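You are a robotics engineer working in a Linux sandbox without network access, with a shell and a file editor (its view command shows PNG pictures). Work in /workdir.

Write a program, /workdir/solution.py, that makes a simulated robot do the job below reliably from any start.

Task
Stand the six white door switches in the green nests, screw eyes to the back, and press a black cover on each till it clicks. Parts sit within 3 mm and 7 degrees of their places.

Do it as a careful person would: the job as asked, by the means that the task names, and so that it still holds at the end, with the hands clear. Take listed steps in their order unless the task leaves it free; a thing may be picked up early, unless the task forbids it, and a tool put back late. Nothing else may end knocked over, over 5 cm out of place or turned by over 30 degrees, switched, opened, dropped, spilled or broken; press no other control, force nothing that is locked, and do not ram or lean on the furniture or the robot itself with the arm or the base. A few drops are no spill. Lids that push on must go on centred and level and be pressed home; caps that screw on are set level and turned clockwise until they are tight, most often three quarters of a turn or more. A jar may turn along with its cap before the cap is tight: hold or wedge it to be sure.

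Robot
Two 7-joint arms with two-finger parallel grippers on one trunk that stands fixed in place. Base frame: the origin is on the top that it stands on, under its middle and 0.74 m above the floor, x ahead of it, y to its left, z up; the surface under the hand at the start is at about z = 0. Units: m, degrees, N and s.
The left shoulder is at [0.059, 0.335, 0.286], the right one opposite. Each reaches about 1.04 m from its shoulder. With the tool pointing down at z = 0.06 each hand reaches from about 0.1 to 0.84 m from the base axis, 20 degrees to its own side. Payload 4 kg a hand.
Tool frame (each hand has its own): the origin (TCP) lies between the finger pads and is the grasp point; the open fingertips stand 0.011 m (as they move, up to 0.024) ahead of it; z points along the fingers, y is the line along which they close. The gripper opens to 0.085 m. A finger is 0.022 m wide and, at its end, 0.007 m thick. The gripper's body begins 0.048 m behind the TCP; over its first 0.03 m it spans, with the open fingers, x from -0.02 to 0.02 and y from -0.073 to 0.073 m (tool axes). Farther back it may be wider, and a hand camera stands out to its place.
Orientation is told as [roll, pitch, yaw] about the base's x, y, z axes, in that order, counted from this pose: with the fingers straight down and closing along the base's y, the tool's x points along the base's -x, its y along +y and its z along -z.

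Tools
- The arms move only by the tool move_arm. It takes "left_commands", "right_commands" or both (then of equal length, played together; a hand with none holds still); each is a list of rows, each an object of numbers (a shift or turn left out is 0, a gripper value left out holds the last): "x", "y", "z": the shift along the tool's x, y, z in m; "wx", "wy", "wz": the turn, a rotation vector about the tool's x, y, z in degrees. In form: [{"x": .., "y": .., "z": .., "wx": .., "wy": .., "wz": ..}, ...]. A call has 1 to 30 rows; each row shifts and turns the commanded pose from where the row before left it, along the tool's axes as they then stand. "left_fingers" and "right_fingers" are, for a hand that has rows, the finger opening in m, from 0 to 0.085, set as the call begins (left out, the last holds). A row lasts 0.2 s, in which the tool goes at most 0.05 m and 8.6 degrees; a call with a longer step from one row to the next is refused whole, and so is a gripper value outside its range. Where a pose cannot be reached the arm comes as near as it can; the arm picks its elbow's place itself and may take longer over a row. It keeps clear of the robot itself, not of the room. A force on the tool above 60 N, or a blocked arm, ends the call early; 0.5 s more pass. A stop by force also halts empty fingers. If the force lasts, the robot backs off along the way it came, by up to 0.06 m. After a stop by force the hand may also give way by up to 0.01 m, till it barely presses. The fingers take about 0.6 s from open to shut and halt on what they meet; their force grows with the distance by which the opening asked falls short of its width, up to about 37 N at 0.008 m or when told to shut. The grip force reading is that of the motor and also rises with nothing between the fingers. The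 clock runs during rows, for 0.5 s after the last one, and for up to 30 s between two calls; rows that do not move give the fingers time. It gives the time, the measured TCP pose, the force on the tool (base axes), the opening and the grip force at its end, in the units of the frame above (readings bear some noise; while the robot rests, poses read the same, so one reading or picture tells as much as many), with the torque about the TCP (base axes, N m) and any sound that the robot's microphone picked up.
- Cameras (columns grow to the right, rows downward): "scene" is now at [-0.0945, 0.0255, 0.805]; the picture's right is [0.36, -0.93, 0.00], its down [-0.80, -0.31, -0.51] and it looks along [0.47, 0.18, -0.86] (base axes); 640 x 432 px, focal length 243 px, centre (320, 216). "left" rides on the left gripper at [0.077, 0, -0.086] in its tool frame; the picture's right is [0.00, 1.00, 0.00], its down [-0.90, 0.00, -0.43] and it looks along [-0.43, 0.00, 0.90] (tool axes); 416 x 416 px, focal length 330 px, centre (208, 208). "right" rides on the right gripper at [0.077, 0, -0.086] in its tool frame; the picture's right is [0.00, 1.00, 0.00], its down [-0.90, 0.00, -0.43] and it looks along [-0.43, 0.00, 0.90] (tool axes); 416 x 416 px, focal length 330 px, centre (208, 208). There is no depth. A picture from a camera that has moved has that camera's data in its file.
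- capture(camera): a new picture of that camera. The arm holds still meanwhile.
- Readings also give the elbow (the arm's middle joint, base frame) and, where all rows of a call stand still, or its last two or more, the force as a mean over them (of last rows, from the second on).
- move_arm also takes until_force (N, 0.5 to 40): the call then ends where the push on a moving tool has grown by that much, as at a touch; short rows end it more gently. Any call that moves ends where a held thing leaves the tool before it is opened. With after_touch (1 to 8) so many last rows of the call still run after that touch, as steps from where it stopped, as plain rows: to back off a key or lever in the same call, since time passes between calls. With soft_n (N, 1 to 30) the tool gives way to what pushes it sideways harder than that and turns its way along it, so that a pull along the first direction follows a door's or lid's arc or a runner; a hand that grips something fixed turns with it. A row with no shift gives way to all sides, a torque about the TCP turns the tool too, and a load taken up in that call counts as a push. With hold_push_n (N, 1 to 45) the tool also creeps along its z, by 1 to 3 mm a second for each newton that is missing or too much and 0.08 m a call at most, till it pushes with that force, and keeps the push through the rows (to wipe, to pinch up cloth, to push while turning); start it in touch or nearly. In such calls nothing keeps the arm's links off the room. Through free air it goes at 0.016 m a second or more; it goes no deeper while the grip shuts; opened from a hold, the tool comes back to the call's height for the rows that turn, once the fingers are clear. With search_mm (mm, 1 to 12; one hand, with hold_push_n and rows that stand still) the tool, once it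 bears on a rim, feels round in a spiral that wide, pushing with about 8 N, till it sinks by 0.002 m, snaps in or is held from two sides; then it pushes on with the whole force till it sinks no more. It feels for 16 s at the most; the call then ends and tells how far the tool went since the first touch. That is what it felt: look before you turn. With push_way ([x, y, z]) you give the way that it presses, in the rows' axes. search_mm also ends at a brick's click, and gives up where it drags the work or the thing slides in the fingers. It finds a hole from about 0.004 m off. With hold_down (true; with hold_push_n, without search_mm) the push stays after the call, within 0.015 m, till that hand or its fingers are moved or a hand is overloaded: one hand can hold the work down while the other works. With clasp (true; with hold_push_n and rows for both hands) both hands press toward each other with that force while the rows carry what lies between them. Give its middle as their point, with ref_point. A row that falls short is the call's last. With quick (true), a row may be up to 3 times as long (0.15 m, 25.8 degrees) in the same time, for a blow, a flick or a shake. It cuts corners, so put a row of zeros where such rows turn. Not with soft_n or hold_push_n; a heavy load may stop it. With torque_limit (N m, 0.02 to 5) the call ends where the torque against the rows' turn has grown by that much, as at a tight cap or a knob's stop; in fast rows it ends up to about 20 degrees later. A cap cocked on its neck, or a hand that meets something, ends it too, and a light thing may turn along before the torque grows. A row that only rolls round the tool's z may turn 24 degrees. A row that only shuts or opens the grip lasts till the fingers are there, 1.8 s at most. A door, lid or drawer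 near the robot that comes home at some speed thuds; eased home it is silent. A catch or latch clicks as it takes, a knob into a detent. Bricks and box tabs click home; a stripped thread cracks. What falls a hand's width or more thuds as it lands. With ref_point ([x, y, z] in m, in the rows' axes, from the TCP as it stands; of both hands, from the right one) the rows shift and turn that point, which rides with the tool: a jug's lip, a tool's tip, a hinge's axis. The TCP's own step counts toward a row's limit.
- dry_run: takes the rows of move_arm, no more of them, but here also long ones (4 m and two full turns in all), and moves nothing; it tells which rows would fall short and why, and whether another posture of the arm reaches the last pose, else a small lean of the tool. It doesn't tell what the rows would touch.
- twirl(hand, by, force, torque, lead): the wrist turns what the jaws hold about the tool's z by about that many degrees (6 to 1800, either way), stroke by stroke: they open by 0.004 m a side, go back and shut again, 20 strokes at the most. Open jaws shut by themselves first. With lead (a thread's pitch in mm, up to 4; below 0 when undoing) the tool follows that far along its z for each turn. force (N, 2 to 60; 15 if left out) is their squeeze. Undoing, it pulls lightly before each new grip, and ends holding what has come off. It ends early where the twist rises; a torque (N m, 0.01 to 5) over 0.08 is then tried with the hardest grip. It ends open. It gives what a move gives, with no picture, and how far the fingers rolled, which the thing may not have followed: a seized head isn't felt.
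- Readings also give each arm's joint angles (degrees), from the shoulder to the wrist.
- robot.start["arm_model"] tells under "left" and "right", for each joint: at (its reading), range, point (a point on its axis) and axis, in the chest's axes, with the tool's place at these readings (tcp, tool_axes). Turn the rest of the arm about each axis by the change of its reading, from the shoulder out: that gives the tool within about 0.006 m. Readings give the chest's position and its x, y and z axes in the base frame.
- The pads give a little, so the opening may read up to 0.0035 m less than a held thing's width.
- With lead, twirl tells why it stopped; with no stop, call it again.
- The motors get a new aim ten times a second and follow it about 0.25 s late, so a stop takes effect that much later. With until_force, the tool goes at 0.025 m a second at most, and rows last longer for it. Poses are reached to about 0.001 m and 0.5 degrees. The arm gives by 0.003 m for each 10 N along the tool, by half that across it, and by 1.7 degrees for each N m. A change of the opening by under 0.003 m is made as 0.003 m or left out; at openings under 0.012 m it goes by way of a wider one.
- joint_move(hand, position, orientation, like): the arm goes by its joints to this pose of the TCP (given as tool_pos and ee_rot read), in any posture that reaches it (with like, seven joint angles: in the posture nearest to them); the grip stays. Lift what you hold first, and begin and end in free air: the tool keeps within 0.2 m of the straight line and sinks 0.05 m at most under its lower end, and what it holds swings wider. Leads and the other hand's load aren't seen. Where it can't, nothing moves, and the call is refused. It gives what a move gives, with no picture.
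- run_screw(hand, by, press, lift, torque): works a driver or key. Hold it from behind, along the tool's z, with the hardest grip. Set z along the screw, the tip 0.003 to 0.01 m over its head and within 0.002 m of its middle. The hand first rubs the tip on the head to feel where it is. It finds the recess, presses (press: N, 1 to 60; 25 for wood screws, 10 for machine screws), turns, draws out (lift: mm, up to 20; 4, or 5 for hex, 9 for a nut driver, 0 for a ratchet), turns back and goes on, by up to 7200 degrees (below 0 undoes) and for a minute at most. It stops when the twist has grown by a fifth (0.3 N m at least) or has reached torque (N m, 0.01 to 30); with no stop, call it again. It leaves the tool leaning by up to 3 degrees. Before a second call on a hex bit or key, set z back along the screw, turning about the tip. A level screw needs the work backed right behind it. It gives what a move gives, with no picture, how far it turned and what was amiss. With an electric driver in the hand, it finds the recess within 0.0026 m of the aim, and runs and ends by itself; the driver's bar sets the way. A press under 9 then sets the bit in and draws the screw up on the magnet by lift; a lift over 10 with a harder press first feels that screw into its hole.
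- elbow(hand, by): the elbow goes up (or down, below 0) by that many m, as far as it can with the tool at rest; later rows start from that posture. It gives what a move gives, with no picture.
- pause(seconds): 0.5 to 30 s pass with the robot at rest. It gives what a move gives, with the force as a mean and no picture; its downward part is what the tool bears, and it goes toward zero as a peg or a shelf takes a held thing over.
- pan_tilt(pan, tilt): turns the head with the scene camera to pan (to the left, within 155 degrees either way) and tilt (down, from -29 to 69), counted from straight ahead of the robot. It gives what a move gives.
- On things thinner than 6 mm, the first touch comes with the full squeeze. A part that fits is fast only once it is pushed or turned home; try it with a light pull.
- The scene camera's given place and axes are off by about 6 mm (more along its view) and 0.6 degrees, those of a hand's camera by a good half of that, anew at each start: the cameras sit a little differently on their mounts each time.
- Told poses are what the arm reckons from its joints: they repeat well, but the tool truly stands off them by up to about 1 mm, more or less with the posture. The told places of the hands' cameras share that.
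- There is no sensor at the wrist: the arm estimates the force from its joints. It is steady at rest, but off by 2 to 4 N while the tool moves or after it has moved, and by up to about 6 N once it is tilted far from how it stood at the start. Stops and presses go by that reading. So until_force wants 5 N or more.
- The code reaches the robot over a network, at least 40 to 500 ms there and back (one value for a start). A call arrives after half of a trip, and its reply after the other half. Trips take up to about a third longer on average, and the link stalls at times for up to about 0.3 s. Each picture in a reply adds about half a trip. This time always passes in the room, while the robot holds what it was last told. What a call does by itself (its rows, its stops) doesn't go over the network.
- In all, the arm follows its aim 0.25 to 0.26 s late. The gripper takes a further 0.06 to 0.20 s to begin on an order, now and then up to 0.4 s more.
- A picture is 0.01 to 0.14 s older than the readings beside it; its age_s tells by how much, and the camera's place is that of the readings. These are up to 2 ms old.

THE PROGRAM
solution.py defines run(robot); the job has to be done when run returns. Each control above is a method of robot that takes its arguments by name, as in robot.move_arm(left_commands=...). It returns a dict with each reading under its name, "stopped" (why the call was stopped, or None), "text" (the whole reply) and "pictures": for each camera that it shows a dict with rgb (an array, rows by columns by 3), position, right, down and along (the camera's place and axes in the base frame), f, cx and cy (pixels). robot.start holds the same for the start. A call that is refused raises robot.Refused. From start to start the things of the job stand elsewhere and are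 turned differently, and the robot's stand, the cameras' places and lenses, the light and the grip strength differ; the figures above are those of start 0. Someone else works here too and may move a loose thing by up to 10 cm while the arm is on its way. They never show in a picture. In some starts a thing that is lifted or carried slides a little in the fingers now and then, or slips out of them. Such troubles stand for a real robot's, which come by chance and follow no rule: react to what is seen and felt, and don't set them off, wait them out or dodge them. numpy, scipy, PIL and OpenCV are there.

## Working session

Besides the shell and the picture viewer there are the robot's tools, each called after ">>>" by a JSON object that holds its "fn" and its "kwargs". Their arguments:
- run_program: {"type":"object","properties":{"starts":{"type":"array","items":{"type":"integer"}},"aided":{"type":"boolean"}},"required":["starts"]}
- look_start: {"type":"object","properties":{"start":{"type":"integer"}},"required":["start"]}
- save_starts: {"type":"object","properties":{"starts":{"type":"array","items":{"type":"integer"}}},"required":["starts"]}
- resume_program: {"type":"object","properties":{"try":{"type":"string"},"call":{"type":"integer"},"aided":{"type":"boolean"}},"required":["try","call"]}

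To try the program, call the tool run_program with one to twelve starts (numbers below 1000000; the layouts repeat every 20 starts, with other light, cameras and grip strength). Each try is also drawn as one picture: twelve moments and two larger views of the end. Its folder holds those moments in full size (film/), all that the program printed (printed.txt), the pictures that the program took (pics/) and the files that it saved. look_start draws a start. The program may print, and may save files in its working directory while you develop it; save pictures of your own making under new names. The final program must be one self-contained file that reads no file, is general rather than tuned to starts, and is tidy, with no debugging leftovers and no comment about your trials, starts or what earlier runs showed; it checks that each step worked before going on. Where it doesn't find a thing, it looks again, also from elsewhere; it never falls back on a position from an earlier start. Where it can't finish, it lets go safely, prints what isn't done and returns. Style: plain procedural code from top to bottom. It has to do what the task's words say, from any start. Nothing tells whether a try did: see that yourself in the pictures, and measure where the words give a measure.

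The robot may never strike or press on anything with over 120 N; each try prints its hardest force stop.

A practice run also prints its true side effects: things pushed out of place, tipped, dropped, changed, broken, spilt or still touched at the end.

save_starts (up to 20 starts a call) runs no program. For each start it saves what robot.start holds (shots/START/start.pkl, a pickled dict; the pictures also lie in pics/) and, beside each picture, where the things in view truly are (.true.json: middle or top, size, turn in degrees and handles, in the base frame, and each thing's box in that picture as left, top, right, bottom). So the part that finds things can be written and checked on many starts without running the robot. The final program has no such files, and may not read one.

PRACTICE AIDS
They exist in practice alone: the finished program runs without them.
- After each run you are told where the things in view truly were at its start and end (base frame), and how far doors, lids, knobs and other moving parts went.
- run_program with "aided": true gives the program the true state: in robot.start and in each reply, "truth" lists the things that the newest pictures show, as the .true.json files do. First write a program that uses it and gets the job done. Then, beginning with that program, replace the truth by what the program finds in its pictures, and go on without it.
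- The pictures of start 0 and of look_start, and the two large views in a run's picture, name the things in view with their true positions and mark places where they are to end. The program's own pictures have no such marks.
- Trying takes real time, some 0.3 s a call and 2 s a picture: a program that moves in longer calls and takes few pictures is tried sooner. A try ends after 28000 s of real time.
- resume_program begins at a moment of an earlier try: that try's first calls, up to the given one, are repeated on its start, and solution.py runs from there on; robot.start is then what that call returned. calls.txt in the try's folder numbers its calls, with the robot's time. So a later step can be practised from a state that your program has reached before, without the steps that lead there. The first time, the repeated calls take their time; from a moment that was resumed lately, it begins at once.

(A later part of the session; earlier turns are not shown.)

```bash
cd /workdir && cat src/3_moves.py src/x_reach.py
```

```text
# ---------------------------------------------------------------- moving

def tool_pose(hand):
    return frame(np.array(job.reading[hand + "_tool_pos"]) * 1000, turn(*job.reading[hand + "_ee_rot"]) @ DOWN)


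def grip_width(hand):
    return job.reading[hand + "_grip_width"] * 1000


def rows(start, path):
    steps = [gap(a, b) * (0.001, 0.001, 0.001, 1, 1, 1) for a, b in zip([start] + path, path)]
    return [dict(zip(("x", "y", "z", "wx", "wy", "wz"), map(float, step))) for step in steps]


def move(hand, path, **options):
    """Play a list of poses; says whether it ran to its end."""
    for i in range(0, len(path), 30):
        part = path[i:i + 30]
        job.reading = job.robot.move_arm(**{hand + "_commands": rows(job.aim[hand], part)}, **options)
        job.heard += str(job.reading.get("heard", ""))
        note("    move", hand, len(part), options, part[-1], "err", (tool_pose(hand) - part[-1])[:3, 3].round(1), round(length(gap(part[-1], tool_pose(hand))[3:]), 1), "F", job.reading[hand + "_contact_force"], "w", round(grip_width(hand), 1), job.reading["stopped"], job.reading.get("heard", ""), quiet=not (job.reading["stopped"] or job.reading.get("heard") or not close(part[-1], tool_pose(hand), 1.5, 1)))  #D
        if job.reading["stopped"] or "out of reach" in job.reading["text"]:
            job.aim[hand] = tool_pose(hand)
            return False
        job.aim[hand] = part[-1]
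    return True


def line(start, end, stride=40.0):
    step = gap(start, end)
    count = max(1, math.ceil(length(step[:3]) / stride), math.ceil(length(step[3:]) / 8))
    return [start @ nudge(step * (i + 1) / count) for i in range(count)]


def arrive(hand, path):
    """Follow a path through free air to its very end. The aim is kept in step with the readings."""
    goal = path[-1]
    for _ in range(3):
        if not move(hand, path + [goal]):
            return False
        miss = gap(goal, tool_pose(hand))
        if close(goal, tool_pose(hand), 1.5, 1):
            job.aim[hand] = goal @ nudge(0.3 * miss)
            return True
        job.aim[hand] = tool_pose(hand)
        if length(miss[:3]) > 25 or length(job.reading[hand + "_contact_force"]) > 10:
            break
        path = line(job.aim[hand], goal)
    return False


def go_straight(hand, goal):
    return arrive(hand, line(job.aim[hand], goal))


def feel_to(hand, goal, force=8, stride=5):
    """Go straight to a pose, but stop at a touch; says whether there was none."""
    return move(hand, line(job.aim[hand], goal, stride), until_force=force)


def set_fingers(hand, opening):
    if opening == 0 or abs(grip_width(hand) - opening) > 2:
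        move(hand, [job.aim[hand]], **{hand + "_fingers": opening / 1000})


def polar(hand, pose):
    """The wrist's distance and bearing from the shoulder, the TCP's height, and the tool's lean and roll.

    The roll counts from the bearing, which the wrist can't roll through. So paths are made in these terms.
    """
    x, y, _ = apply(pose, WRIST) - SHOULDER[hand]
    lean = swing(-UP, pose[:3, 2])
    upright = nudge(np.r_[0, 0, 0, -lean])[:3, :3] @ pose[:3, :3] @ DOWN
    bearing = math.degrees(math.atan2(y, x))
    roll = (math.degrees(math.atan2(upright[1, 0], upright[0, 0])) - bearing) % 360
    return np.array([math.hypot(x, y), bearing, pose[2, 3], lean[0], lean[1], roll])


def from_polar(hand, values):
    distance, bearing, z, lean_x, lean_y, roll = values
    axes = nudge(np.array([0, 0, 0, lean_x, lean_y, 0]))[:3, :3] @ turn(z=bearing + roll) @ DOWN
    place = SHOULDER[hand] + turn(z=bearing)[:, 0] * distance - axes @ WRIST
    return frame((place[0], place[1], z), axes)


def stretch(hand, pose):
    return length(apply(pose, WRIST) - SHOULDER[hand])


def in_reach(hand, pose):
    values = polar(hand, pose)
    return 255 < stretch(hand, pose) < 715 and values[0] > 170 and 12 < values[5] < 348


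def sweep(hand, start, end, timing):
    """Poses between two sets of polar values. Timing gives for each value the part of the way over which it changes."""
    def pose_at(share):
        return from_polar(hand, start + (end - start) * [np.interp(share, part, (0, 1)) for part in timing])

    shares = np.linspace(0, 1, 21)
    poses = [pose_at(share) for share in shares]
    steps = np.array([gap(a, b) for a, b in zip(poses, poses[1:])])
    effort = np.r_[0, np.cumsum(np.maximum(length(steps[:, :3]) / 36, length(steps[:, 3:]) / 7) + 1e-6)]
    even_steps = np.linspace(0, effort[-1], math.ceil(effort[-1]) + 1)
    return [pose_at(share) for share in np.interp(even_steps, effort, shares)]


def routes(hand, start, goal, points, heights):
    """Clear ways to a pose, the lowest and plainest first: each goes up, across and down."""
    first, last = polar(hand, start), polar(hand, goal)
    if start is job.aim[hand]:
        joints = job.reading[hand + "_joint angles"]
        first[5] += 360 * round((180 - SIDE[hand] * (joints[4] + joints[6]) - first[5]) / 360)
    farthest = max(730, stretch(hand, start) + 1)
    even, early, late = (0, 1), (0, 0.5), (0.5, 1)
    levels = [0] + [level for level in (100, 120, 145, 180, 240, 330) if level > min(start[2, 3], goal[2, 3])]
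    orders = ((even, even), (early, late), (late, early))
    for level, (out, around), turning in product(levels, orders, (even, early, late)):
        first[2], last[2] = max(start[2, 3], level), max(goal[2, 3], level)
        across = sweep(hand, first, last, (out, around, out, turning, turning, turning))
        in_between = (pose for a, b in zip(across, across[1:]) for pose in line(a, b, 15))
        if (all(stretch(hand, pose) < farthest for pose in across)
                and all(room(heights, points, pose) > 10 for pose in in_between)):
            legs = [(start, across[0]), None, (across[-1], goal)]
            yield [line(*leg) if leg else across[1:] for leg in legs if not (leg and close(*leg, 0.01, 0.01))]


def rehearse(hand, legs):
    """Ask the robot whether it can follow these legs."""
    stride = math.ceil(sum(map(len, legs)) / (30 - len(legs)))
    path = [pose for leg in legs for pose in leg[::-stride][::-1]]
    try:
        answer = job.robot.dry_run(**{hand + "_commands": rows(job.aim[hand], path)})
    except job.robot.Refused:
        return False
    if hand + " hand would fall short" in answer: note("    dry run", hand, len(path), str(answer[hand + " hand would fall short"])[:200])  #D
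    return hand + " hand would fall short" not in answer


def carried_points(opening, kind=None, pose=None):
    points = hand_points(round(opening))
    return np.r_[points, apply(pose, kind.shape.hull)] if kind else points


def travel(hand, goal):
    """Take a hand, with what it holds, over everything on the bench to a pose."""
    held = (job.held.kind, job.held.pose) if job.held else ()
    for legs in islice(routes(hand, job.aim[hand], goal, carried_points(grip_width(hand), *held), height_map()), 6):
        if rehearse(hand, legs):
            job.parked.discard(hand)
            return all(arrive(hand, leg) for leg in legs)
    return False


def park(hand):
    """Hold an arm up at its own side. There is a wall on the right, so that arm points straight ahead."""
    for distance, z, roll in product((380, 300), (340, 200), (180, polar(hand, job.aim[hand])[5])):
        if hand not in job.parked and travel(hand, from_polar(hand, (distance, PARKING[hand], z, 0, 0, roll))):
            job.parked.add(hand)
    if hand not in job.parked: note("park failed", hand)  #D


def make_way_for(hand):
    park("left" if hand == "right" else "right")


def unfold_wrist(hand):
    """Bring back a wrist that has bent over backwards, by way of a pose with the hand in line with the forearm."""
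    make_way_for(hand)
    if not any(travel(hand, from_polar(hand, (330, -45 * SIDE[hand], 340, 0, 0, roll))) for roll in (90, 270)):
        return
    start = job.aim[hand]
    wrist = frame(apply(start, WRIST))
    lift = swing(-UP, wrist[:3, 3] - np.array(job.reading[hand + "_elbow"]) * 1000)
    path = [wrist @ nudge(np.r_[0, 0, 0, lift * share]) @ inv(wrist) @ start for share in np.linspace(0, 0.88, 14)]
    if rehearse(hand, [path]) and arrive(hand, path):
        joints = job.reading[hand + "_joint angles"]
        note("UNFOLD", hand, joints)  #D
        with suppress(job.robot.Refused):
            job.reading = job.robot.joint_move(hand=hand, position=job.reading[hand + "_tool_pos"],
                                               orientation=job.reading[hand + "_ee_rot"],
                                               like=[*joints[:4], 0, 10, (joints[4] + joints[6] + 180) % 360 - 180])
        job.aim[hand] = tool_pose(hand)
        note("UNFOLD", hand, job.reading[hand + "_joint angles"], gap(path[-1], job.aim[hand]).round(1))  #D
        arrive(hand, path[-2::-1])
    note("UNFOLD", hand, job.reading[hand + "_joint angles"])  #D


def capture(hand):
    shot = job.robot.capture(camera=hand)["pictures"][hand]
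    axes = Rotation.from_matrix(np.c_[shot["right"], shot["down"], shot["along"]]).as_matrix() @ MOUNT[:3, :3].T
    return picture(shot, hand, frame(tool_pose(hand)[:3, 3], axes), grip_width(hand))


def view(target, distance, variant=0, hands=tuple(SIDE)):
    """Take a picture of a place on the bench from above, with an empty hand. Variants look from other sides."""
    heights, options = height_map(), []
    for hand, yaw, lean in product(hands, range(0, 360, 30), (25, 10, -5)):
        axes = turn(y=lean, z=yaw) @ DOWN
        pose = frame(np.array([*target[:2], 0]) - axes @ apply(MOUNT, (0, 0, distance)), axes)
        if in_reach(hand, pose) and room(heights, hand_points(OPEN), pose) > 10:
            values, now = polar(hand, pose), polar(hand, job.aim[hand])
            cost = abs(lean - (10 if variant else 25)) * 15 + abs(values[0] - 450) * 0.5 + 100 * (hand in job.parked)
            options.append((cost + abs(abs(values[5] - now[5]) - (120 if variant else 0)) * 0.6, hand, pose))
    for _, hand, pose in sorted(options, key=lambda option: option[0])[:10]:
        make_way_for(hand)
        if travel(hand, pose):
            if hand not in job.calibrated:
                set_fingers(hand, 40)
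                narrow = capture(hand)
                set_fingers(hand, OPEN)
                calibrate([narrow, capture(hand)])
            set_fingers(hand, OPEN)
            return capture(hand)
    note("no view of", target)  #D
    return None




# ---- test: plan for made-up covers, moving the empty hands through the plans
def assemble():
    survey(0)
    rng = np.random.default_rng(int(job.robot.start["pictures"]["scene"]["rgb"].sum()))
    real = [part for part in job.loose if part.kind is COVER]
    job.loose = [part for part in job.loose if part.kind is SWITCH]
    others = list(job.loose)
    for k in range(60):
        order = rng.permutation(6)
        done = order[:rng.choice([0, 3, 5, 5])]
        job.fitted = [[Record(kind=q, pose=NESTS[i] @ q.seat) for q in (SWITCH, COVER)[:1 + (i in done)]] for i in range(6)]
        while True:
            centre = (59, 335, 0)
            place = centre + turn(z=rng.uniform(-115, 90))[:, 0] * rng.uniform(88, 112) if k % 2 else np.array([rng.uniform(-10, 560), rng.uniform(-100, 520), 0])
            if length(place - centre) > 88 and length(place) > 105 and cv2.dilate(height_map(), disc(14))[tuple(cells(place)[::-1])] < 1: break
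        part = Record(kind=COVER, pose=resting(COVER, turn(z=rng.uniform(0, 360)), place), score=0.8, stray=False, seen=None)
        job.loose = others + [part]
        tries, n0, t0, result = Counter(), DBG.n, time.process_time(), "NONE"
        for attempt in range(8):
            plan = choose_plan(COVER, tries)
            if plan is None: break
            tries[gist(plan)] += 1
            hold, hand = plan.grasp, plan.hand
            over = raised(part.pose @ hold.pose, APPROACH)
            if approach(plan) and rehearse(hand, [line(over, part.pose @ hold.pose, 15)]):
                set_fingers(hand, 22 if hold.width < 30 else 50)
                if travel(hand, raised(plan.target @ hold.pose, APPROACH + 20)):
                    result = "ok %s %s %s" % (hand, plan.nest, "" if looks_down(part.pose, hold) else "BLIND")
                    break
        note("REACH", k, result, "attempts", attempt + 1, "calls", DBG.n - n0, "cpu %.0f" % (time.process_time() - t0), part.pose, "dist %.0f" % length(place - centre))
    raise Stop
```

```bash
cd /workdir && cat src/1_shapes.py
```

```text
"""Stand six door switches in the nests of the fixture and press a cover on each.

Lengths are in mm and angles in degrees. A pose is a 4 x 4 matrix, in the base frame unless said otherwise.
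Things are found by fitting the edges of their known shapes to the pictures of the hand cameras.
"""
import math
from collections import Counter
from contextlib import suppress
from functools import lru_cache
from itertools import cycle, islice, product
from types import SimpleNamespace as Record

import cv2
import numpy as np
from numpy.linalg import inv
from scipy.spatial import KDTree
from scipy.spatial.transform import Rotation


# ---------------------------------------------------------------- poses

def turn(x=0.0, y=0.0, z=0.0):
    return Rotation.from_euler("xyz", [x, y, z], degrees=True).as_matrix()


def frame(place=(0, 0, 0), axes=None):
    pose = np.eye(4)
    pose[:3, 3] = place
    if axes is not None:
        pose[:3, :3] = axes
    return pose


def apply(pose, points):
    return np.asarray(points, float) @ pose[:3, :3].T + pose[:3, 3]


def raised(pose, by):
    return frame((0, 0, by)) @ pose


def nudge(step):
    """The pose change for a shift and a rotation vector."""
    return frame(step[:3], Rotation.from_rotvec(step[3:], degrees=True).as_matrix())


def gap(start, end):
    """The shift and the rotation vector from one pose to another, in the axes of the first."""
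    change = inv(start) @ end
    return np.r_[change[:3, 3], Rotation.from_matrix(change[:3, :3]).as_rotvec(degrees=True)]


def close(one, other, mm, degrees):
    step = gap(one, other)
    return length(step[:3]) <= mm and length(step[3:]) <= degrees


def length(vectors):
    return np.linalg.norm(vectors, axis=-1)


def unit(vectors):
    return vectors / np.maximum(length(vectors), 1e-9)[..., None]


def swing(start, end):
    """The rotation vector that takes one direction to another by the shortest way."""
    axis = np.cross(start, end)
    return unit(axis) * math.degrees(math.atan2(length(axis), np.dot(start, end)))


# ---------------------------------------------------------------- shapes

UP = np.array([0.0, 0.0, 1.0])


def rect(x0, x1, half):
    return np.array([[x0, -half], [x1, -half], [x1, half], [x0, half]], float)


def arc(x, y, radius, start=0, end=337.5, count=16):
    angles = np.radians(np.linspace(start, end, count))
    return np.c_[x + radius * np.cos(angles), y + radius * np.sin(angles)]


def at_height(outline, z):
    return np.c_[outline, np.full(len(outline), float(z))]


def solid(outline, z0, z1, upper=None, show=("bottom", "top", "side"), skip=lambda a, b: False, hollow=0.0):
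    """A convex piece over an anticlockwise outline, hollow from below to some depth.

    An edge is its two ends and the normals of its two faces; show and skip say which edges can be seen in a picture.
    """
    low, high = at_height(outline, z0), at_height(outline if upper is None else upper, z1)
    side = unit(np.cross(np.roll(low, -1, 0) - low, high - low))
    edges = []
    for i in range(len(low)):
        kinds = dict(bottom=(low[i - 1], low[i], -UP, side[i - 1]), top=(high[i - 1], high[i], UP, side[i - 1]),
                     side=(low[i], high[i], side[i - 1], side[i]))
        edges += [kinds[name] for name in show if not skip(*kinds[name][:2])]
    planes = np.r_[np.c_[side, (side * low).sum(1)], [[0, 0, 1, z1], [0, 0, -1, -z0 - hollow]]]
    return Record(edges=edges, planes=[planes], corners=[np.r_[low, high]])


def rim(outline, z, facing=UP):
    """The outline of a hole in a level face."""
    points = at_height(outline, z)
    return Record(edges=[(points[i - 1], points[i], facing, 0 * UP) for i in range(len(points))], planes=[], corners=[])


def moved(piece, pose):
    axes, place = pose[:3, :3], pose[:3, 3]
    return Record(edges=[(apply(pose, a), apply(pose, b), axes @ m, axes @ n) for a, b, m, n in piece.edges],
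                  planes=[np.c_[p[:, :3] @ axes.T, p[:, 3] + p[:, :3] @ axes.T @ place] for p in piece.planes],
                  corners=[apply(pose, corners) for corners in piece.corners])


def shape_of(pieces, spacing):
    """Join pieces into a shape: points along its edges, and its convex bodies as planes and as corners."""
    rows = []
    for a, b, m, n in (edge for piece in pieces for edge in piece.edges):
        count = max(1, round(length(b - a) / spacing))
        rows += [np.r_[a + (b - a) * (i + 0.5) / count, unit(b - a), m, n] for i in range(count)]
    rows = np.array(rows)
    corners = [c for piece in pieces for c in piece.corners]
    return Record(points=rows[:, :3], ways=rows[:, 3:6], normals=(rows[:, 6:9], rows[:, 9:]), corners=corners,
                  planes=[p for piece in pieces for p in piece.planes], hull=np.vstack(corners))


NESTS = [frame((x, y, 0)) for x in (37, -37) for y in (54, 0, -54)]
PLATE = rect(-71.4, 79.6, 87.5)
PLATE_TOP = 10.0
PIN = solid(arc(23.7, 0, 4.25), 21, 34.3, show=["top"])


def fixture_shape():
    """The origin is on the bench under the middle of the six pockets; x points to the pins that bear the eyes."""
    nest = [solid(rect(-17.8, 17.8, 12), PLATE_TOP, 26, skip=lambda a, b: min(a[0], b[0]) > 0 and a[2] < 25),
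            rim(rect(-13.8, 13.8, 8.9), 26),
            solid(rect(17.8, 30, 12), PLATE_TOP, 21, skip=lambda a, b: max(a[0], b[0]) < 19), PIN]
    plate = solid(PLATE, 0, PLATE_TOP, show=["top", "side"])
    return shape_of([plate] + [moved(piece, place) for place in NESTS for piece in nest], 2.0)


def switch_shape():
    """The origin is under the middle of the body; x points to the screw eye and z along the plunger."""
    flange = np.r_[[[-13.2, -8.7]], arc(21.9, 0, 8.7, -90, 90, 13), [[-13.2, 8.7]]]
    return shape_of([
        solid(rect(-11.5, 0.9, 6.8), 0, 24.5, show=["bottom", "side"], skip=lambda a, b: a[0] > 0 and b[2] > 20),
        solid(rect(0.88, 0.9, 6.8), 0, 6.5, show=["side"], skip=lambda a, b: a[0] < 0.89),
        solid(rect(0.9, 3.8, 6.8), 8.2, 24.5, show=[]),
        solid(rect(3.8, 11.5, 6.8), 6.5, 24.5, show=["bottom", "side"], skip=lambda a, b: a[0] < 4 and b[2] > 20),
        solid(flange, 24.5, 26),
        rim(arc(22.4, 0, 3.5), 26),
        rim(arc(22.4, 0, 3.5), 24.5, -UP),
        rim(rect(4.2, 10.2, 5.2), 6.5, -UP),
        solid(rect(-11.9, 8.9, 7.2), 26, 27.3, show=["top"]),
        solid(arc(-4.6, 0, 2.6), 27.3, 38.5)], 1.0)


def cover_shape():
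    """The origin is under the middle; x points to the hole and z along the boot."""
    square_end = np.r_[arc(-20.6, 6.7, 4.2, 90, 180, 5), arc(-20.6, -6.7, 4.2, 180, 270, 5),
                       [[0.4, -10.9], [0.4, 10.9]]]
    round_end = np.r_[[[0.4, -10.9]], arc(14.05, 0, 10.9, -90, 90, 13), [[0.4, 10.9]]]
    return shape_of([
        solid(square_end, 0, 5.6, skip=lambda a, b: min(a[0], b[0]) > 0, hollow=4.5),
        solid(round_end, 0, 6.8, skip=lambda a, b: max(a[0], b[0]) < 1 and a[2] < 1, hollow=4.5),
        rim(np.r_[[[-21.8, -7.9]], arc(14.05, 0, 7.9, -90, 90, 9), [[-21.8, 7.9]]], 0, -UP),
        rim(arc(-13.75, 0, 4.85), 4.5, -UP),
        rim(arc(14.35, 0, 3.75), 4.5, -UP),
        rim(arc(13.95, 0, 4.85), 6.8),
        solid(arc(-13.75, 0, 10.8), 5.6, 9, show=[]),
        solid(arc(-13.75, 0, 10.8), 9, 15.4, arc(-13.75, 0, 5.7), show=["bottom", "side"]),
        solid(arc(-13.75, 0, 4.95), 15.4, 18.7, show=["top", "side"])], 1.0)


def fingertip(opening):
    """How far the fingertips stand ahead of the TCP."""
    return math.sqrt(57.15 ** 2 - (opening / 2 - 5.5) ** 2) - 32.4


@lru_cache(None)
def pads_shape(opening):
    """The two finger pads, in the tool frame."""
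    tip, inner, outer = fingertip(opening), opening / 2 + 0.2, opening / 2 + 6.85
    root = tip - 37.4
    outline = np.r_[[[-10.9, root], [10.9, root]],
                    arc(6, tip - 4.9, 4.9, 0, 90, 4), arc(-6, tip - 4.9, 4.9, 90, 180, 4)]

    def out_of_sight(a, b):
        return min(a[0], b[0]) < (0 if a[2] != b[2] else 10.8 if abs(a[2]) == outer else -math.inf)

    pieces = []
    for side in (1, -1):
        pad = solid(outline, *sorted((side * inner, side * outer)), skip=out_of_sight)
        seam = side * (inner + 1.5)
        pad.edges.append((np.array([10.9, root, seam]), np.array([10.9, tip - 4.9, seam]), np.eye(3)[0], 0 * UP))
        pieces.append(moved(pad, frame(axes=turn(90))))
    return shape_of(pieces, 1.0)


def finger_pieces(opening):
    """Bodies that enclose the fingers, their links and the palm, in the tool frame."""
    tip, y = fingertip(opening), opening / 2
    knuckle = 60 + 13 * math.sin(opening / 54)
    outlines = [([(y, tip - 38), (y + 7.2, tip - 38), (y + 7.2, tip), (y, tip)], 11),
                ([(y + 7, tip - 40), (y + 15, tip - 40), (y + 13.5, tip - 6), (y + 7, tip - 6)], 8),
                ([(6, -85), (45, -92), (knuckle, -78), (y + 31, tip - 44), (y + 10, tip - 36), (y, tip - 42)], 20)]
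    across = frame(axes=[[0, 0, 1], [1, 0, 0], [0, 1, 0]])
    finger = [moved(solid(np.array(outline, float), -half, half), across) for outline, half in outlines]
    return finger + [moved(piece, frame(axes=turn(z=180))) for piece in finger] + [solid(rect(-20, 20, 26), -100, -48)]


@lru_cache(None)
def fingers_shape(opening):
    return shape_of(finger_pieces(opening), 4.0)


@lru_cache(None)
def hand_points(opening):
    """Points all over the gripper, its cameras and the wrist, in the tool frame."""
    rest = [solid(arc(0, 0, 41), -250, -98), solid(arc(0, 0, 52), -360, -250),
            solid(rect(35, 97, 18), -125, -82), solid(rect(30, 80, 48), -172, -135)]
    fingers = fingers_shape(opening)
    return np.r_[fingers.points, fingers.hull, shape_of(rest, 10.0).points]


# ---------------------------------------------------------------- what is known of the robot and the parts

DOWN = np.diag([-1.0, 1.0, -1.0])  # the tool's axes at zero roll, pitch and yaw
MOUNT = frame((77, 0, -86), turn(y=-25.5) @ turn(z=90))  # a hand camera's nominal pose in the tool frame
SIDE = dict(left=1, right=-1)
SHOULDER = {hand: np.array([60.0, 330.0 * side, 286.0]) for hand, side in SIDE.items()}
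WRIST = np.array([0.0, 0.0, -309.0])  # in the tool frame
PARKING = dict(left=40, right=0)  # the bearing of an idle arm from its shoulder
OPEN = 85
PLAYS = (15, 7)  # how much wider than a part the fingers open, where there is room and where it is tight


def grasp(tip, axes, width, play):
    """A way to hold a part: the pose of the tool in the part's frame when the fingertips end at tip."""
    return Record(pose=frame(tip - axes[:, 2] * fingertip(width), axes), width=width, opening=round(width + play))


def fitting_grasps(leans, tip_x, tip_z, width):
    """Grasps that close along a part's y, with the wrist leaning along its x and the camera on either side."""
    return [grasp(np.array([tip_x(lean), 0, tip_z + 11 * abs(math.sin(math.radians(lean)))]),
                  turn(y=lean) @ DOWN @ turn(z=flip), width, play)
            for play, flip, lean in product(PLAYS, (0, 180), leans)]


FIXTURE = fixture_shape()
LABEL = solid(rect(-69, -59.4, 35.5), 9, PLATE_TOP)
BOLTS = [solid(arc(x, y, 4.2), PLATE_TOP, 14) for x, y in product((-62.4, 70.6), (-80.5, 80.5))]
BRIGHT_SPOTS = shape_of([LABEL] + [moved(PIN, nest) for nest in NESTS] + BOLTS, 10.0)
NEST_TOP = shape_of([solid(rect(-10, 26, 6), 35, 36)], 10.0)

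# level: how many parts a nest holds with this one; shade: the range of its brightness in a picture;
# seat: its pose in the nest; hover: the height over that at which it is still free to move sideways;
# rests: how it can lie on the bench, the usual way first; releases: tilts from which it settles in the usual way;
# fitting: grasps to fit it with; pinches: middle, axis and width of the pairs of faces by which it can be shifted.
SWITCH = Record(name="switch", level=1, shade=(60, math.inf), shape=switch_shape(), middle=np.array([2.0, 0, 17]),
                seat=frame((0.4, 0, PLATE_TOP)), hover=21,
                rests=[turn(y=43), turn(y=-94), turn(x=95), turn(x=-95), turn(y=160)],
                releases=[turn(y=43), turn(y=5), turn(y=65)],
                fitting=fitting_grasps((-15, -24, -33, -43, -5), lambda lean: 0.5, 17.8, 17.6),
                pinches=[((0.5, 0, 25), 1, 17.6), ((-9, 0, 25), 1, 17.6), ((14, 0, 25), 1, 17.6),
                         ((8.7, 0, 25), 0, 43.8), ((-5, 0, 5), 1, 13.6), ((0, 0, 12), 0, 23)])
COVER = Record(name="cover", level=2, shade=(0, 110), shape=cover_shape(), middle=np.array([-2.0, 0, 6]),
               seat=frame((9.2, 0, 33)), hover=19,
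               rests=[turn(), turn(x=100), turn(x=-100), turn(y=162)],
               releases=[turn(), turn(x=25), turn(x=-25), turn(y=58), turn(y=-58)],
               fitting=fitting_grasps((0, -10, 10), lambda lean: -3 - 0.15 * lean, 1.4, 22.4),
               pinches=[((-3, 0, 4), 1, 22.4), ((0, 0, 4), 0, 50), ((-14, 0, 4), 1, 22.4), ((10, 0, 4), 1, 22.4)])

job = Record()  # all that is known of the work in hand; filled in by run
```

```bash
cd /workdir && cat src/2_vision.py
```

```text
# ---------------------------------------------------------------- fitting shapes to pictures

def picture(shot, hand, tool, opening):
    """A picture with its brightness evened out, the pixels that aren't blue bench, and the edges by direction."""
    rgb = cv2.GaussianBlur(shot["rgb"].astype(np.float32), (0, 0), 0.5)
    red, green, blue = np.moveaxis(cv2.GaussianBlur(rgb, (0, 0), 0.7), 2, 0)
    tint = (blue - red) / (blue + red + 10)
    bluish = (tint > 0.6 * np.percentile(tint, 95)) & (blue > green) & (blue > 0.6 * np.percentile(blue, 90))
    bench_tint, bench_blue = (np.median(tint[bluish]), np.median(blue[bluish])) if bluish.any() else (1.0, 255.0)
    other = np.maximum((0.8 - tint / bench_tint) / 0.4, (0.55 - blue / bench_blue) / 0.25)
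    greens = green > 1.06 * np.maximum(red, blue) + 2
    rgb *= 200 / bench_blue
    soft = cv2.GaussianBlur(np.sqrt(rgb + 8), (0, 0), 0.6)
    lines = cv2.Canny(np.clip(soft * 12, 0, 255).astype(np.uint8), 18, 30, L2gradient=True) > 0
    return Record(hand=hand, tool=tool, opening=opening, camera=tool @ job.mount[hand], rgb=rgb, greens=greens,
                  other=(other > 0.5) | greens, edges=edge_maps(soft), lines=lines, size=np.array(blue.shape[::-1]),
                  focal=shot["f"], centre=np.array([shot["cx"], shot["cy"]]) - 0.5)


def edge_maps(soft):
    """How clearly each pixel lies on an edge, for eight directions of the edge's normal."""
    across, down = (cv2.Sobel(soft, cv2.CV_32F, *order, scale=1 / 8) for order in ((1, 0), (0, 1)))
    slope = [length(across * math.cos(angle) + down * math.sin(angle)) for angle in np.arange(8) * math.pi / 8]
    clearness = [np.tanh(np.maximum(slope[i] - slope[i - 4], 0) / 0.5) for i in range(8)]
    return np.array([cv2.GaussianBlur(layer, (0, 0), 0.6) for layer in clearness])


def project(pic, points):
    """Pixels of points that are given in the camera's frame."""
    return points[..., :2] / np.maximum(points[..., 2:], 1) * pic.focal + pic.centre


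def pixel_size(pic, place):
    return max(apply(inv(pic.camera), place)[2], 50) / pic.focal


def pixel_normals(pic, points, ways):
    along = unit(project(pic, points + 0.1 * ways) - project(pic, points))
    return np.stack([-along[..., 1], along[..., 0]], -1)


def on_level(pic, pixels, z):
    """Where the rays through pixels meet the height z."""
    flat = (np.asarray(pixels, float) - pic.centre) / pic.focal
    rays = np.concatenate([flat, np.ones_like(flat[..., :1])], -1) @ pic.camera[:3, :3].T
    return pic.camera[:3, 3] + rays * (z - pic.camera[2, 3]) / np.minimum(rays[..., 2:], -0.05)


def hidden(points, eye, shape):
    """Which points have a body of the shape between them and the eye."""
    behind = np.zeros(len(points), bool)
    for planes in shape.planes:
        rate = (eye - points) @ planes[:, :3].T
        part = (planes[:, 3] - 0.1 - points @ planes[:, :3].T) / np.where(np.abs(rate) < 1e-9, 1e-9, rate)
        enter, leave = np.where(rate < 0, part, -np.inf).max(1), np.where(rate >= 0, part, np.inf).min(1)
        behind |= (enter < leave) & (leave > 0) & (enter < 1)
    return behind


def visible(pic, shape, pose, blockers):
    """The indices of the shape's edge points that the picture shows. A blocker is a shape and its pose."""
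    eye = apply(inv(pose), pic.camera[:3, 3])
    sight = unit(eye - shape.points)
    first, second = ((sight * normal).sum(1) for normal in shape.normals)
    crease = (shape.normals[0] * shape.normals[1]).sum(1) < 0.8
    pixels = project(pic, apply(inv(pic.camera) @ pose, shape.points))
    index = np.flatnonzero(((first * second < 0) | crease & (np.maximum(first, second) > 0))
                           & (np.abs((sight * shape.ways).sum(1)) < 0.97)
                           & (pixels > 4).all(1) & (pixels < pic.size - 5).all(1))
    for other, place in [(shape, pose)] + blockers:
        points = apply(inv(place) @ pose, shape.points[index])
        index = index[~hidden(points, apply(inv(place), pic.camera[:3, 3]), other)]
    return index


def edge_score(pic, points, ways):
    """How well edge points in the camera's frame lie on edges of the picture, from 0 to 1."""
    normals = pixel_normals(pic, points, ways)
    direction = np.rint(np.arctan2(normals[..., 1], normals[..., 0]) * 8 / math.pi).astype(int) % 8
    pixels = np.clip(np.rint(project(pic, points)), 0, pic.size - 1).astype(int)
    return pic.edges[direction, pixels[..., 1], pixels[..., 0]].sum(-1) / max(points.shape[-2], 30)


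def find_edges(pic, points, ways, reach):
    """For each point, the nearest clear edge within reach pixels along its normal: place, normal and weight."""
    pixels, normals = project(pic, points), pixel_normals(pic, points, ways)
    offsets = np.arange(-reach - 1.5, reach + 1.51, 0.5)
    profile = 0
    for aside in (-1, 0, 1):
        grid = (pixels + aside * normals[:, ::-1] * (1, -1))[:, None] + offsets[:, None] * normals[:, None]
        across, down = np.moveaxis(grid.astype(np.float32), 2, 0)
        profile = profile + cv2.remap(pic.rgb, across, down, cv2.INTER_CUBIC, borderMode=cv2.BORDER_REPLICATE) / 3
    slope, offsets = length(profile[:, 3:] - profile[:, :-3]), (offsets[3:] + offsets[:-3]) / 2
    inner = slope[:, 1:-1]
    worth = np.sqrt(inner) * np.exp(-(offsets[1:-1] / reach) ** 2) * (inner >= slope[:, :-2]) * (inner > slope[:, 2:])
    best = worth.argmax(1) + 1
    before, peak, after = (slope[np.arange(len(best)), best + k] for k in (-1, 0, 1))
    weights = np.clip((peak - 4) / 14, 0, 1) * (worth.max(1) > 0)
    offset = offsets[best] + np.clip(0.25 * (before - after) / np.minimum(before - 2 * peak + after, -1e-6), -0.5, 0.5)
    return pixels + offset[:, None] * normals, normals, weights


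def refine(pics, shape, pose, pivot, spread, blockers, start=(0,) * 6, reaches=(4, 3, 2, 1.5)):
    """Pull a shape onto the edges of the pictures; gives its pose and its edge score.

    It shifts and turns in the pivot's frame, where spread says how uncertain the given pose is.
    """
    step, local, prior = np.array(start, float), inv(pivot) @ pose, np.diag(1 / np.square(spread))
    views = []
    for pic in pics:
        index = visible(pic, shape, pivot @ nudge(step) @ local, blockers(pic))
        if len(index) > 20:
            points, ways = apply(local, shape.points[index]), shape.ways[index] @ local[:3, :3].T
            views.append((pic, inv(pic.camera) @ pivot, points, ways))

    def in_camera(to_camera, points, ways):
        whole = to_camera @ nudge(step)
        return apply(whole, points), ways @ whole[:3, :3].T

    for reach in reaches:
        found = [find_edges(view[0], *in_camera(*view[1:]), reach) for view in views]
        for _ in range(3):
            normal_matrix, pull = prior.copy(), -prior @ step
            for (pic, to_camera, points, ways), (pixels, normals, weights) in zip(views, found):
                seen = in_camera(to_camera, points, ways)[0]
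                miss = ((project(pic, seen) - pixels) * normals).sum(1)
                by_shift = np.c_[normals, -(normals * seen[:, :2]).sum(1) / seen[:, 2]] * pic.focal / seen[:, 2:]
                by_shift = by_shift @ to_camera[:3, :3]
                slopes = np.c_[by_shift, np.radians(np.cross(points @ nudge(step)[:3, :3].T, by_shift))]
                weighted = slopes.T * (0.7 * weights / (1 + (miss / (0.3 * reach)) ** 2) ** 2)
                normal_matrix, pull = normal_matrix + weighted @ slopes, pull - weighted @ miss
            step += np.linalg.solve(normal_matrix, pull)
    scores = []
    for pic, *edges in views:
        points, ways = in_camera(*edges)
        pixels, _, weights = find_edges(pic, points, ways, 2)
        scores.append((np.sqrt(weights) * np.exp(-(length(pixels - project(pic, points)) / 0.9) ** 2)).mean())
    return pivot @ nudge(step) @ local, float(np.mean(scores)) if scores else 0.0


def search(pics, shape, pose, pivot, spread, blockers, grid, tries=3):
    """Like refine, but from the best of a grid of steps, which gives the values for each of the six freedoms."""
    steps, local = np.array(list(product(*grid)), float), inv(pivot) @ pose
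    turns = Rotation.from_rotvec(steps[:, 3:], degrees=True).as_matrix().transpose(0, 2, 1)
    scores = np.zeros(len(steps))
    for pic in pics:
        index = visible(pic, shape, pose, blockers(pic))
        index = index[::len(index) // 100 + 1]
        to_camera = inv(pic.camera) @ pivot
        points = apply(to_camera, apply(local, shape.points[index]) @ turns + steps[:, None, :3])
        scores += edge_score(pic, points, shape.ways[index] @ local[:3, :3].T @ turns @ to_camera[:3, :3].T)
    fits = [refine(pics, shape, pose, pivot, spread, blockers)]
    for _ in range(tries):
        best = steps[scores.argmax()]
        fits.append(refine(pics, shape, pose, pivot, spread, blockers, best, (3, 2, 2, 1.5)))
        scores[length((steps - best) / spread) < 0.6] = 0
    return max(fits, key=lambda fit: fit[1])


def span(half, step):
    return np.arange(-half, half + 0.01, step)


def silhouette(pic, things, grow=0, corner=(0, 0), size=None):
    """The pixels that things cover, each a shape and its pose, in the whole picture or in a window of it."""
    mask = np.zeros(tuple(pic.size if size is None else size)[::-1], np.uint8)
    for shape, pose in things:
        to_camera = inv(pic.camera) @ pose
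        for corners in shape.corners:
            pixels = np.clip(project(pic, apply(to_camera, corners)) - corner, -2e4, 2e4)
            cv2.fillConvexPoly(mask, cv2.convexHull(np.rint(pixels * 8).astype(np.int32)), 1, shift=3)
    return grown(mask, grow)


def grown(mask, by):
    return cv2.dilate(mask.astype(np.uint8), disc(by)) > 0


def disc(radius):
    return cv2.getStructuringElement(cv2.MORPH_ELLIPSE, (2 * radius + 1,) * 2)


# ---------------------------------------------------------------- the map of the bench

CELL = 2.0
MAP_CORNER = np.array([-300.0, -900.0])
MAP_SIZE = (900, 600)
TALLEST = 280.0
TRUNK = [at_height(arc(*column), 800) for column in ((59, 335, 65), (59, -335, 65), (0, 0, 42))]  # with room to spare


def cells(points):
    """Column and row in the map; columns run along x."""
    return np.clip((points[..., :2] - MAP_CORNER) / CELL, 0, np.array(MAP_SIZE[::-1]) - 1).astype(np.int32)


def map_warp(pic, z):
    """The homography from the picture to the map, for things at the height z."""
    box = np.array([[0, 0], [1, 0], [1, 1], [0, 1]]) * 100.0 + pic.centre - 50
    places = (on_level(pic, box, z)[:, :2] - MAP_CORNER) / CELL - 0.5
    return cv2.getPerspectiveTransform(box.astype(np.float32), places.astype(np.float32))


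def from_above(pic, mask, z=0.0):
    return cv2.warpPerspective(mask.astype(np.float32), map_warp(pic, z), MAP_SIZE[::-1])


def clutter_pixels(pic):
    """Where the picture shows things that have nothing to do with the job."""
    clutter = job.clutter.astype(np.uint8)
    return np.any([cv2.warpPerspective(clutter, inv(map_warp(pic, z)), tuple(pic.size)) for z in (0, 15, 30)], 0)


def large_regions(mask, area):
    _, labels, stats, _ = cv2.connectedComponentsWithStats(mask.astype(np.uint8))
    return mask & (stats[:, cv2.CC_STAT_AREA] > area)[labels]


def tops(bodies):
    """A map of the heights of convex bodies, each given by its corners."""
    heights = np.zeros(MAP_SIZE, np.float32)
    for body in sorted(bodies, key=lambda body: body[:, 2].max()):
        cv2.fillConvexPoly(heights, cv2.convexHull(cells(body)), float(body[:, 2].max()))
    return heights


def height_map(without=(), margin=1):
    """How high things stand on the bench. Large unknown regions count as boards that rise towards the back."""
    taken = cv2.morphologyEx((~job.free).astype(np.uint8), cv2.MORPH_OPEN, disc(2)) > 0
    bench = np.flatnonzero(job.free.sum(0) > 100)
    if len(bench):
        taken[:, :bench[0] + 5] = False  # open air before the bench's front edge
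    large = large_regions(taken, 6000 / CELL ** 2)
    column = np.arange(MAP_SIZE[1])
    depth = (column - np.maximum.accumulate(np.where(large, -MAP_SIZE[1], column), axis=1)) * CELL
    unknown = np.where(large, np.minimum(15 + 2.75 * depth, TALLEST), 30 * taken).astype(np.float32)
    things = fixed_things(without) + loose_things(without)
    known = tops([apply(pose, corners) for shape, pose in things for corners in shape.corners])
    return np.max([cv2.dilate(unknown, disc(2)), cv2.dilate(known, disc(margin)), tops(TRUNK)], 0)


def room(heights, points, pose):
    """The least height of the tool's points over what is below them."""
    placed = apply(pose, points)
    column, row = cells(placed).T
    return (placed[:, 2] - heights[row, column]).min()


# ---------------------------------------------------------------- finding things

SURE, LIKELY, FAINT = 0.55, 0.42, 0.25  # scores of a loose part's fit


def except_for(parts, without):
    return [part for part in parts if not any(part is other for other in without)]


def fixed_things(without=()):
    if job.fixture is None:
        return []
    parts = except_for(sum(job.fitted, []), without)
    return [(FIXTURE, job.fixture)] + [(part.kind.shape, job.fixture @ part.pose) for part in parts]


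def loose_things(without=()):
    return [(part.kind.shape, part.pose) for part in except_for(job.loose, without)]


def hand_things(pic):
    held = [(job.held.kind.shape, pic.tool @ job.held.pose)] if job.held else []
    return [(fingers_shape(round(pic.opening)), pic.tool)] + held


def calibrate(pics):
    """Find where a camera truly sits on its hand, from the pads in pictures at different openings."""
    hand, mounts = pics[0].hand, []
    for pic in pics:
        pic.camera = MOUNT
        pose, score = search([pic], pads_shape(pic.opening), np.eye(4), MOUNT, (3, 3, 6, 0.35, 0.35, 0.35),
                             lambda _: [], (span(8, 0.5), span(8, 0.5), span(15, 1.5), [0], [0], [0]))
        mounts.append((gap(MOUNT, inv(pose) @ MOUNT), score))
        note("calibrate", hand, pic.opening, mounts[-1][0].round(2), round(score, 2))  #D
    if min(score for _, score in mounts) > 0.4 and length(np.ptp([step[:3] for step, _ in mounts], axis=0)) < 1.5:
        job.mount[hand] = MOUNT @ nudge(np.mean([step for step, _ in mounts], 0))
        job.calibrated.add(hand)


def nest_pattern(yaw):
    """The fixture as it would show in a map of green pixels: for the nests and against the plate round them."""
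    pattern = np.zeros((131, 131), np.float32)
    nests = [apply(nest, at_height(rect(-19, 31, 13), 0)) for nest in NESTS]
    for outline, value in [(at_height(PLATE, 0), -1)] + [(nest, 1) for nest in nests]:
        cv2.fillConvexPoly(pattern, np.rint((outline @ turn(z=yaw).T)[:, :2] / CELL + 65).astype(np.int32), value)
    return pattern / np.where(pattern > 0, (pattern > 0).sum(), (pattern < 0).sum()).astype(np.float32)


def find_fixture(pics):
    """Find the pattern of the six green nests, then fit the fixture's shape there."""
    best = (0.35, None, None)
    for pic in pics:
        greens = from_above(pic, pic.greens, 22)
        for yaw in span(40, 5):
            _, score, _, corner = cv2.minMaxLoc(cv2.matchTemplate(greens, nest_pattern(yaw), cv2.TM_CCORR))
            if score > best[0]:
                best = (score, pic, frame((*(MAP_CORNER + (np.array(corner) + 65.5) * CELL), 0), turn(z=yaw)))
    score, pic, pose = best
    note("nest pattern", round(score, 2), pose)  #D
    if pic:
        pose, score = search([pic], FIXTURE, pose, pose, (6, 6, 0.5, 0.05, 0.05, 4), hand_things,
                             (span(9, 1.5), span(9, 1.5), [0], [0], [0], span(4, 1)))
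        note("fixture", round(score, 2), pose)  #D
        job.fixture = pose if score > 0.3 else None


def refit_fixture(pic):
    """Bring the fixture's pose into line with this picture; says whether it was seen."""
    blockers = hand_things(pic) + fixed_things()[1:]
    pose, score = search([pic], FIXTURE, job.fixture, job.fixture, (3, 3, 1.5, 0.15, 0.15, 1), lambda _: blockers,
                         (span(6, 0.5), span(6, 0.5), span(3, 1.5), [0], [0], span(1, 0.5)), tries=2)
    note("  refit fixture", round(score, 2), pose)  #D
    show(pic, FIXTURE, pose, blockers)  #D
    if score > 0.45:
        job.fixture = pose
    return score > 0.45


def middle(part):
    return apply(part.pose, part.kind.middle)


def resting(kind, axes, place, floor=0.0):
    """The pose of a part that lies on the floor with its middle over a place."""
    origin = np.asarray(place[:2]) - (axes @ kind.middle)[:2]
    return frame((*origin, floor - (kind.shape.hull @ axes[2]).min()), axes)


def settled(kind, pose):
    """The nearest pose in which a part rests on the bench."""
    up = max((rest[2] for rest in kind.rests), key=lambda up: up @ pose[2, :3])
    return resting(kind, (pose @ nudge(np.r_[0, 0, 0, swing(up, pose[2, :3])]))[:3, :3], apply(pose, kind.middle))


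def in_front(pic):
    """What may hide a loose part."""
    return hand_things(pic) + (fixed_things() if pic.stray else [])


def explained(pic, shape, pose, region):
    """The share of the picture's lines in a region that lie on edges of the shape."""
    points = apply(inv(pic.camera) @ pose, shape.points[visible(pic, shape, pose, in_front(pic))])
    lines = np.argwhere(pic.lines & region)[:, ::-1]
    if len(points) == 0 or len(lines) == 0:
        return 0.0
    distances, _ = KDTree(project(pic, points)).query(lines)
    return float((distances < math.hypot(1.1, 0.5 * pic.focal / points[0, 2])).mean())


def coverage(pic, part):
    """How well a part fills a patch of the picture's evidence and explains the lines in it, from 0 to 1."""
    mask, margin = silhouette(pic, [(part.kind.shape, part.pose)]), round(2 / pixel_size(pic, middle(part)))
    inside, around = pic.evidence[mask], pic.evidence[grown(mask, 2 * margin + 2) & ~grown(mask, margin)]
    cut_off = mask[[0, -1]].any() or mask[:, [0, -1]].any()
    in_view = np.count_nonzero(inside) > 0.6 * max(len(inside), 30) and not cut_off
    if not (in_view and part.kind.shade[0] < np.median(pic.rgb[mask, 0]) < part.kind.shade[1]):
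        return 0.0
    filled, spilt = (inside > 0).sum() / np.count_nonzero(inside), (around > 0).mean()
    part.detail += [(round(explained(pic, part.kind.shape, part.pose, grown(mask, 3) & (pic.evidence != 0)), 2), round(float(filled), 2), round(float(spilt), 2))]  #D
    return filled * (1 - spilt) * explained(pic, part.kind.shape, part.pose, grown(mask, 3) & (pic.evidence != 0))


def fit_loose(pics, kind, pose):
    """Fit a loose part. In one picture it is taken to rest on the bench; in several it is a stray, free in all ways."""
    stray = len(pics) > 1
    if stray:
        spread, grid = (4, 4, 4, 12, 12, 12), [span(2, 2)] * 3 + [span(12, 6)] * 3
    else:
        spread, grid = (4, 4, 0.7, 1, 1, 8), (span(5, 1), span(5, 1), [0], [0], [0], span(9, 3))
    pose, edges = search(pics, kind.shape, pose, frame(apply(pose, kind.middle)), spread, in_front, grid, tries=1)
    part = Record(kind=kind, pose=pose, seen=pics[0], stray=stray)
    part.detail = [round(edges, 2)]  #D
    part.score = math.sqrt(edges) * np.mean([coverage(pic, part) for pic in pics])
    part.detail += [round(apply(pose, kind.shape.hull)[:, 2].min(), 1)]  #D
    part.pose = pose if stray else settled(kind, pose)
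    return part


def overlap(pic, kind, pose, shifts):
    """For each shift of a part, the evidence that it covers in the picture, in square mm."""
    place = apply(pose, kind.middle)
    size, centre = pixel_size(pic, place), np.rint(project(pic, apply(inv(pic.camera), place)))
    offsets = np.rint(project(pic, apply(inv(pic.camera), place + shifts)) - centre).astype(int)
    half, play = math.ceil(36 / size), np.abs(offsets).max()
    window = cv2.getRectSubPix(pic.evidence, (2 * int(half + play) + 1,) * 2, tuple(centre))
    mask = silhouette(pic, [(kind.shape, pose)], 0, centre - half, (2 * half + 1,) * 2)
    covered = cv2.matchTemplate(window, mask.astype(np.float32), cv2.TM_CCORR)
    return covered[offsets[:, 1] + play, offsets[:, 0] + play] * size ** 2


def recognise(pics, guesses, rise, tries):
    """The part that best explains the evidence. A guess is a kind and a rough pose, whose height may be off by rise."""
    shifts, ranked = np.array(list(product(span(14, 1.5), span(14, 1.5), span(rise, 2)))), []
    for kind, pose in guesses:
        scores = sum(overlap(pic, kind, pose, shifts) for pic in pics)
        ranked.append((scores.max(), kind, frame(shifts[scores.argmax()]) @ pose))
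    ranked.sort(key=lambda guess: -guess[0])
    return max((fit_loose(pics, kind, pose) for _, kind, pose in ranked[:tries]), key=lambda part: part.score)


def patches(pic, z):
    """The patches of evidence that have about the size of a part, each as its place at the height z and its pixels."""
    solid_evidence = cv2.morphologyEx((pic.evidence > 0).astype(np.uint8), cv2.MORPH_OPEN, disc(2))
    count, labels, stats, _ = cv2.connectedComponentsWithStats(solid_evidence)
    for label in range(1, count):
        corner, extent, area = stats[label, :2], stats[label, 2:4], stats[label, 4]
        place = on_level(pic, corner + extent / 2, z)
        size, whole = pixel_size(pic, place), (corner > 0).all() and (corner + extent < pic.size).all()
        if whole and 250 < area * size ** 2 < 3500 and extent.max() * size < 120 and size < 1.6:
            yield place, labels == label


def weigh_pixels(pic, stray=None):
    """Mark each pixel as evidence: 1 for a thing, -1 for background, and 0 for what is hidden or already known.

    The fixture counts as known, unless a stray of some kind is sought: that is lighter or darker than the plate.
    """
    things, known, fixture = pic.other, silhouette(pic, hand_things(pic), 4), silhouette(pic, fixed_things(), 2)
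    known |= things & clutter_pixels(pic) & ~silhouette(pic, loose_things(), 4)
    if stray:
        shade = pic.rgb[..., 0] / np.median(np.r_[pic.rgb[fixture & ~pic.greens & ~known, 0], [110] * 100])
        alike = shade > np.where(fixture, 1.25, 0.6) if stray is SWITCH else shade < np.where(fixture, 0.62, 1)
        things = things & alike & ~pic.greens
        fitted = [(shape, pose) for shape, pose in fixed_things() if shape is stray.shape]
        loose = loose_things(without=[part for part in job.loose if part.score < SURE])
        known |= silhouette(pic, fitted + loose + [(BRIGHT_SPOTS, job.fixture)] * (stray is SWITCH), 2)
    else:
        known |= fixture
    pic.stray, pic.evidence = stray, np.where(known, 0, np.where(grown(things & ~known, 1), 1, -1)).astype(np.float32)


def take_stock(pic, strict=False):
    """Update the list of loose parts and the map from a picture. If strict, only sure parts the usual way up count."""
    weigh_pixels(pic)
    job.free |= from_above(pic, (pic.evidence != 0) & ~pic.other | silhouette(pic, fixed_things(), 3)) > 0.5
    doubtful = []
    for part in list(job.loose):
        again = fit_loose([pic], part.kind, settled(part.kind, part.pose))
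        inside = pic.evidence[silhouette(pic, [(part.kind.shape, part.pose)])]
        if again.score > SURE:
            accept(again)
        elif len(inside) > 100 and (inside < 0).mean() > 0.6:
            job.loose = except_for(job.loose, [part])
            note("  gone", part.kind.name, part.pose)  #D
        elif not part.stray:
            doubtful.append(again)
    unknown = list(patches(pic, 8))
    for place, _ in unknown:
        guesses = [(kind, resting(kind, turn(z=yaw) @ rest, place)) for kind in (SWITCH, COVER)
                   for rest in (kind.rests[:1] if strict else kind.rests) for yaw in range(0, 360, 15)]
        doubtful.append(recognise([pic], guesses, rise=0, tries=12))
        if doubtful[-1].score <= LIKELY: note("  unknown", doubtful[-1].kind.name, round(doubtful[-1].score, 2), doubtful[-1].detail, doubtful[-1].pose)  #D
    for part in sorted(doubtful, key=lambda part: -part.score):
        if part.score > (SURE if strict else FAINT):
            accept(part)
    for _, patch in unknown:
        if not (silhouette(pic, loose_things()) & patch).any() and pic.evidence[grown(patch, 2)].all():
            job.free &= from_above(pic, patch) < 0.5


def accept(part):
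    """List a part that has been seen. A doubtful fit can't overrule a better one, and a faint one can only confirm."""
    pic, rivals = part.seen, [other for other in job.loose if length(middle(other) - middle(part)) < 16]
    for other in rivals:
        alike = other.kind is part.kind and close(other.pose, part.pose, 10, 15)
        if other.seen is pic or not alike and part.score < min(SURE, other.score):
            return
        part.score = max(part.score, alike * other.score)
    if part.score < LIKELY:
        return
    note("  see", part.kind.name, round(part.score, 2), part.detail, part.pose)  #D
    show(pic, part.kind.shape, part.pose, hand_things(pic))  #D
    job.loose = except_for(job.loose, rivals) + [part]
    mask = silhouette(pic, [(part.kind.shape, part.pose)], 2)
    job.free |= from_above(pic, grown(mask, 2)) > 0.5
    pic.evidence[mask] = 0


def find_stray(pics, kind, place):
    """The best fit, in pictures from several sides, of a part near a place: any way up, or perched over a seat."""
    for pic in pics:
        weigh_pixels(pic, kind)
    seat = min((seat_pose(kind, nest) for nest in range(len(NESTS))), key=lambda seat: length(seat[:3, 3] - place))
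    perched = [(kind, seat @ frame((0, 0, 6), turn(*tilt))) for tilt in product(span(20, 10), span(30, 10))]
    tumbled = [(kind, frame(place - axes @ kind.middle, axes)) for axes in Rotation.random(1500, 0).as_matrix()]
    fits = recognise(pics, perched, rise=6, tries=10), recognise(pics, tumbled, rise=16, tries=30)
    return max(fits, key=lambda part: part.score)


def find_in_hand(pic):
    """The held part's pose in the tool frame, or None. It counts as having slid only if the picture clearly says so."""
    part = job.held
    pose, pivot = pic.tool @ part.pose, pic.tool @ frame((0, 0, fingertip(part.grasp.width) - 4))
    blockers = [(pads_shape(round(pic.opening, 1)), pic.tool)]
    near, near_score = search([pic], part.kind.shape, pose, pivot, (0.4, 0.3, 0.4, 0.5, 0.5, 0.5), lambda _: blockers,
                              (span(1, 0.5), [0], span(1, 0.5), [0], [0], [0]))
    far, far_score = search([pic], part.kind.shape, pose, pivot, (3, 0.3, 3, 0.5, 5, 0.5), lambda _: blockers,
                            (span(12, 1), [0], span(12, 1), [0], span(36, 3), [0]))
    note("  in hand", *[(round(s, 2), gap(pivot, p @ inv(pic.tool @ part.pose) @ pivot).round(1)) for p, s in ((near, near_score), (far, far_score))], "SLID" * (far_score > near_score + 0.1))  #D
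    if far_score > near_score + 0.1:
        near, part.pose = far, inv(pic.tool) @ far
    show(pic, part.kind.shape, near, blockers)  #D
    return inv(pic.tool) @ near if max(near_score, far_score) > 0.42 else None


def seat_pose(kind, nest):
    return job.fixture @ NESTS[nest] @ kind.seat


def nest_level(pic, nest):
    """How many parts a nest holds, going by its colour: green when empty, white for a switch and black for a cover."""
    top = silhouette(pic, [(NEST_TOP, job.fixture @ NESTS[nest])])
    top &= ~silhouette(pic, hand_things(pic) + loose_things(), 2)
    if top.sum() < 60:
        return None
    note("  level", nest, round(pic.greens[top].mean(), 2), round(np.median(pic.rgb[top, 0])), top.sum())  #D
    return 0 if pic.greens[top].mean() > 0.3 else 1 if np.median(pic.rgb[top, 0]) > 120 else 2


def find_in_nest(pic, kind, nest):
    """The part, with its pose on the fixture, if the picture shows it seated in this nest."""
    seat = seat_pose(kind, nest)
    blockers = hand_things(pic) + fixed_things(without=job.fitted[nest])
    pose, score = refine([pic], kind.shape, seat, seat @ frame(kind.middle), (1.5, 1.5, 1.5, 3, 3, 3),
                         lambda _: blockers, reaches=(5, 3, 2, 1.5))
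    note("  in nest", kind.name, nest, round(score, 2), gap(seat, pose).round(2))  #D
    show(pic, kind.shape, pose, blockers)  #D
    seated = score > 0.55 and close(seat, pose, 2.8, 5) and nest_level(pic, nest) == kind.level
    return Record(kind=kind, pose=inv(job.fixture) @ pose) if seated else None
```

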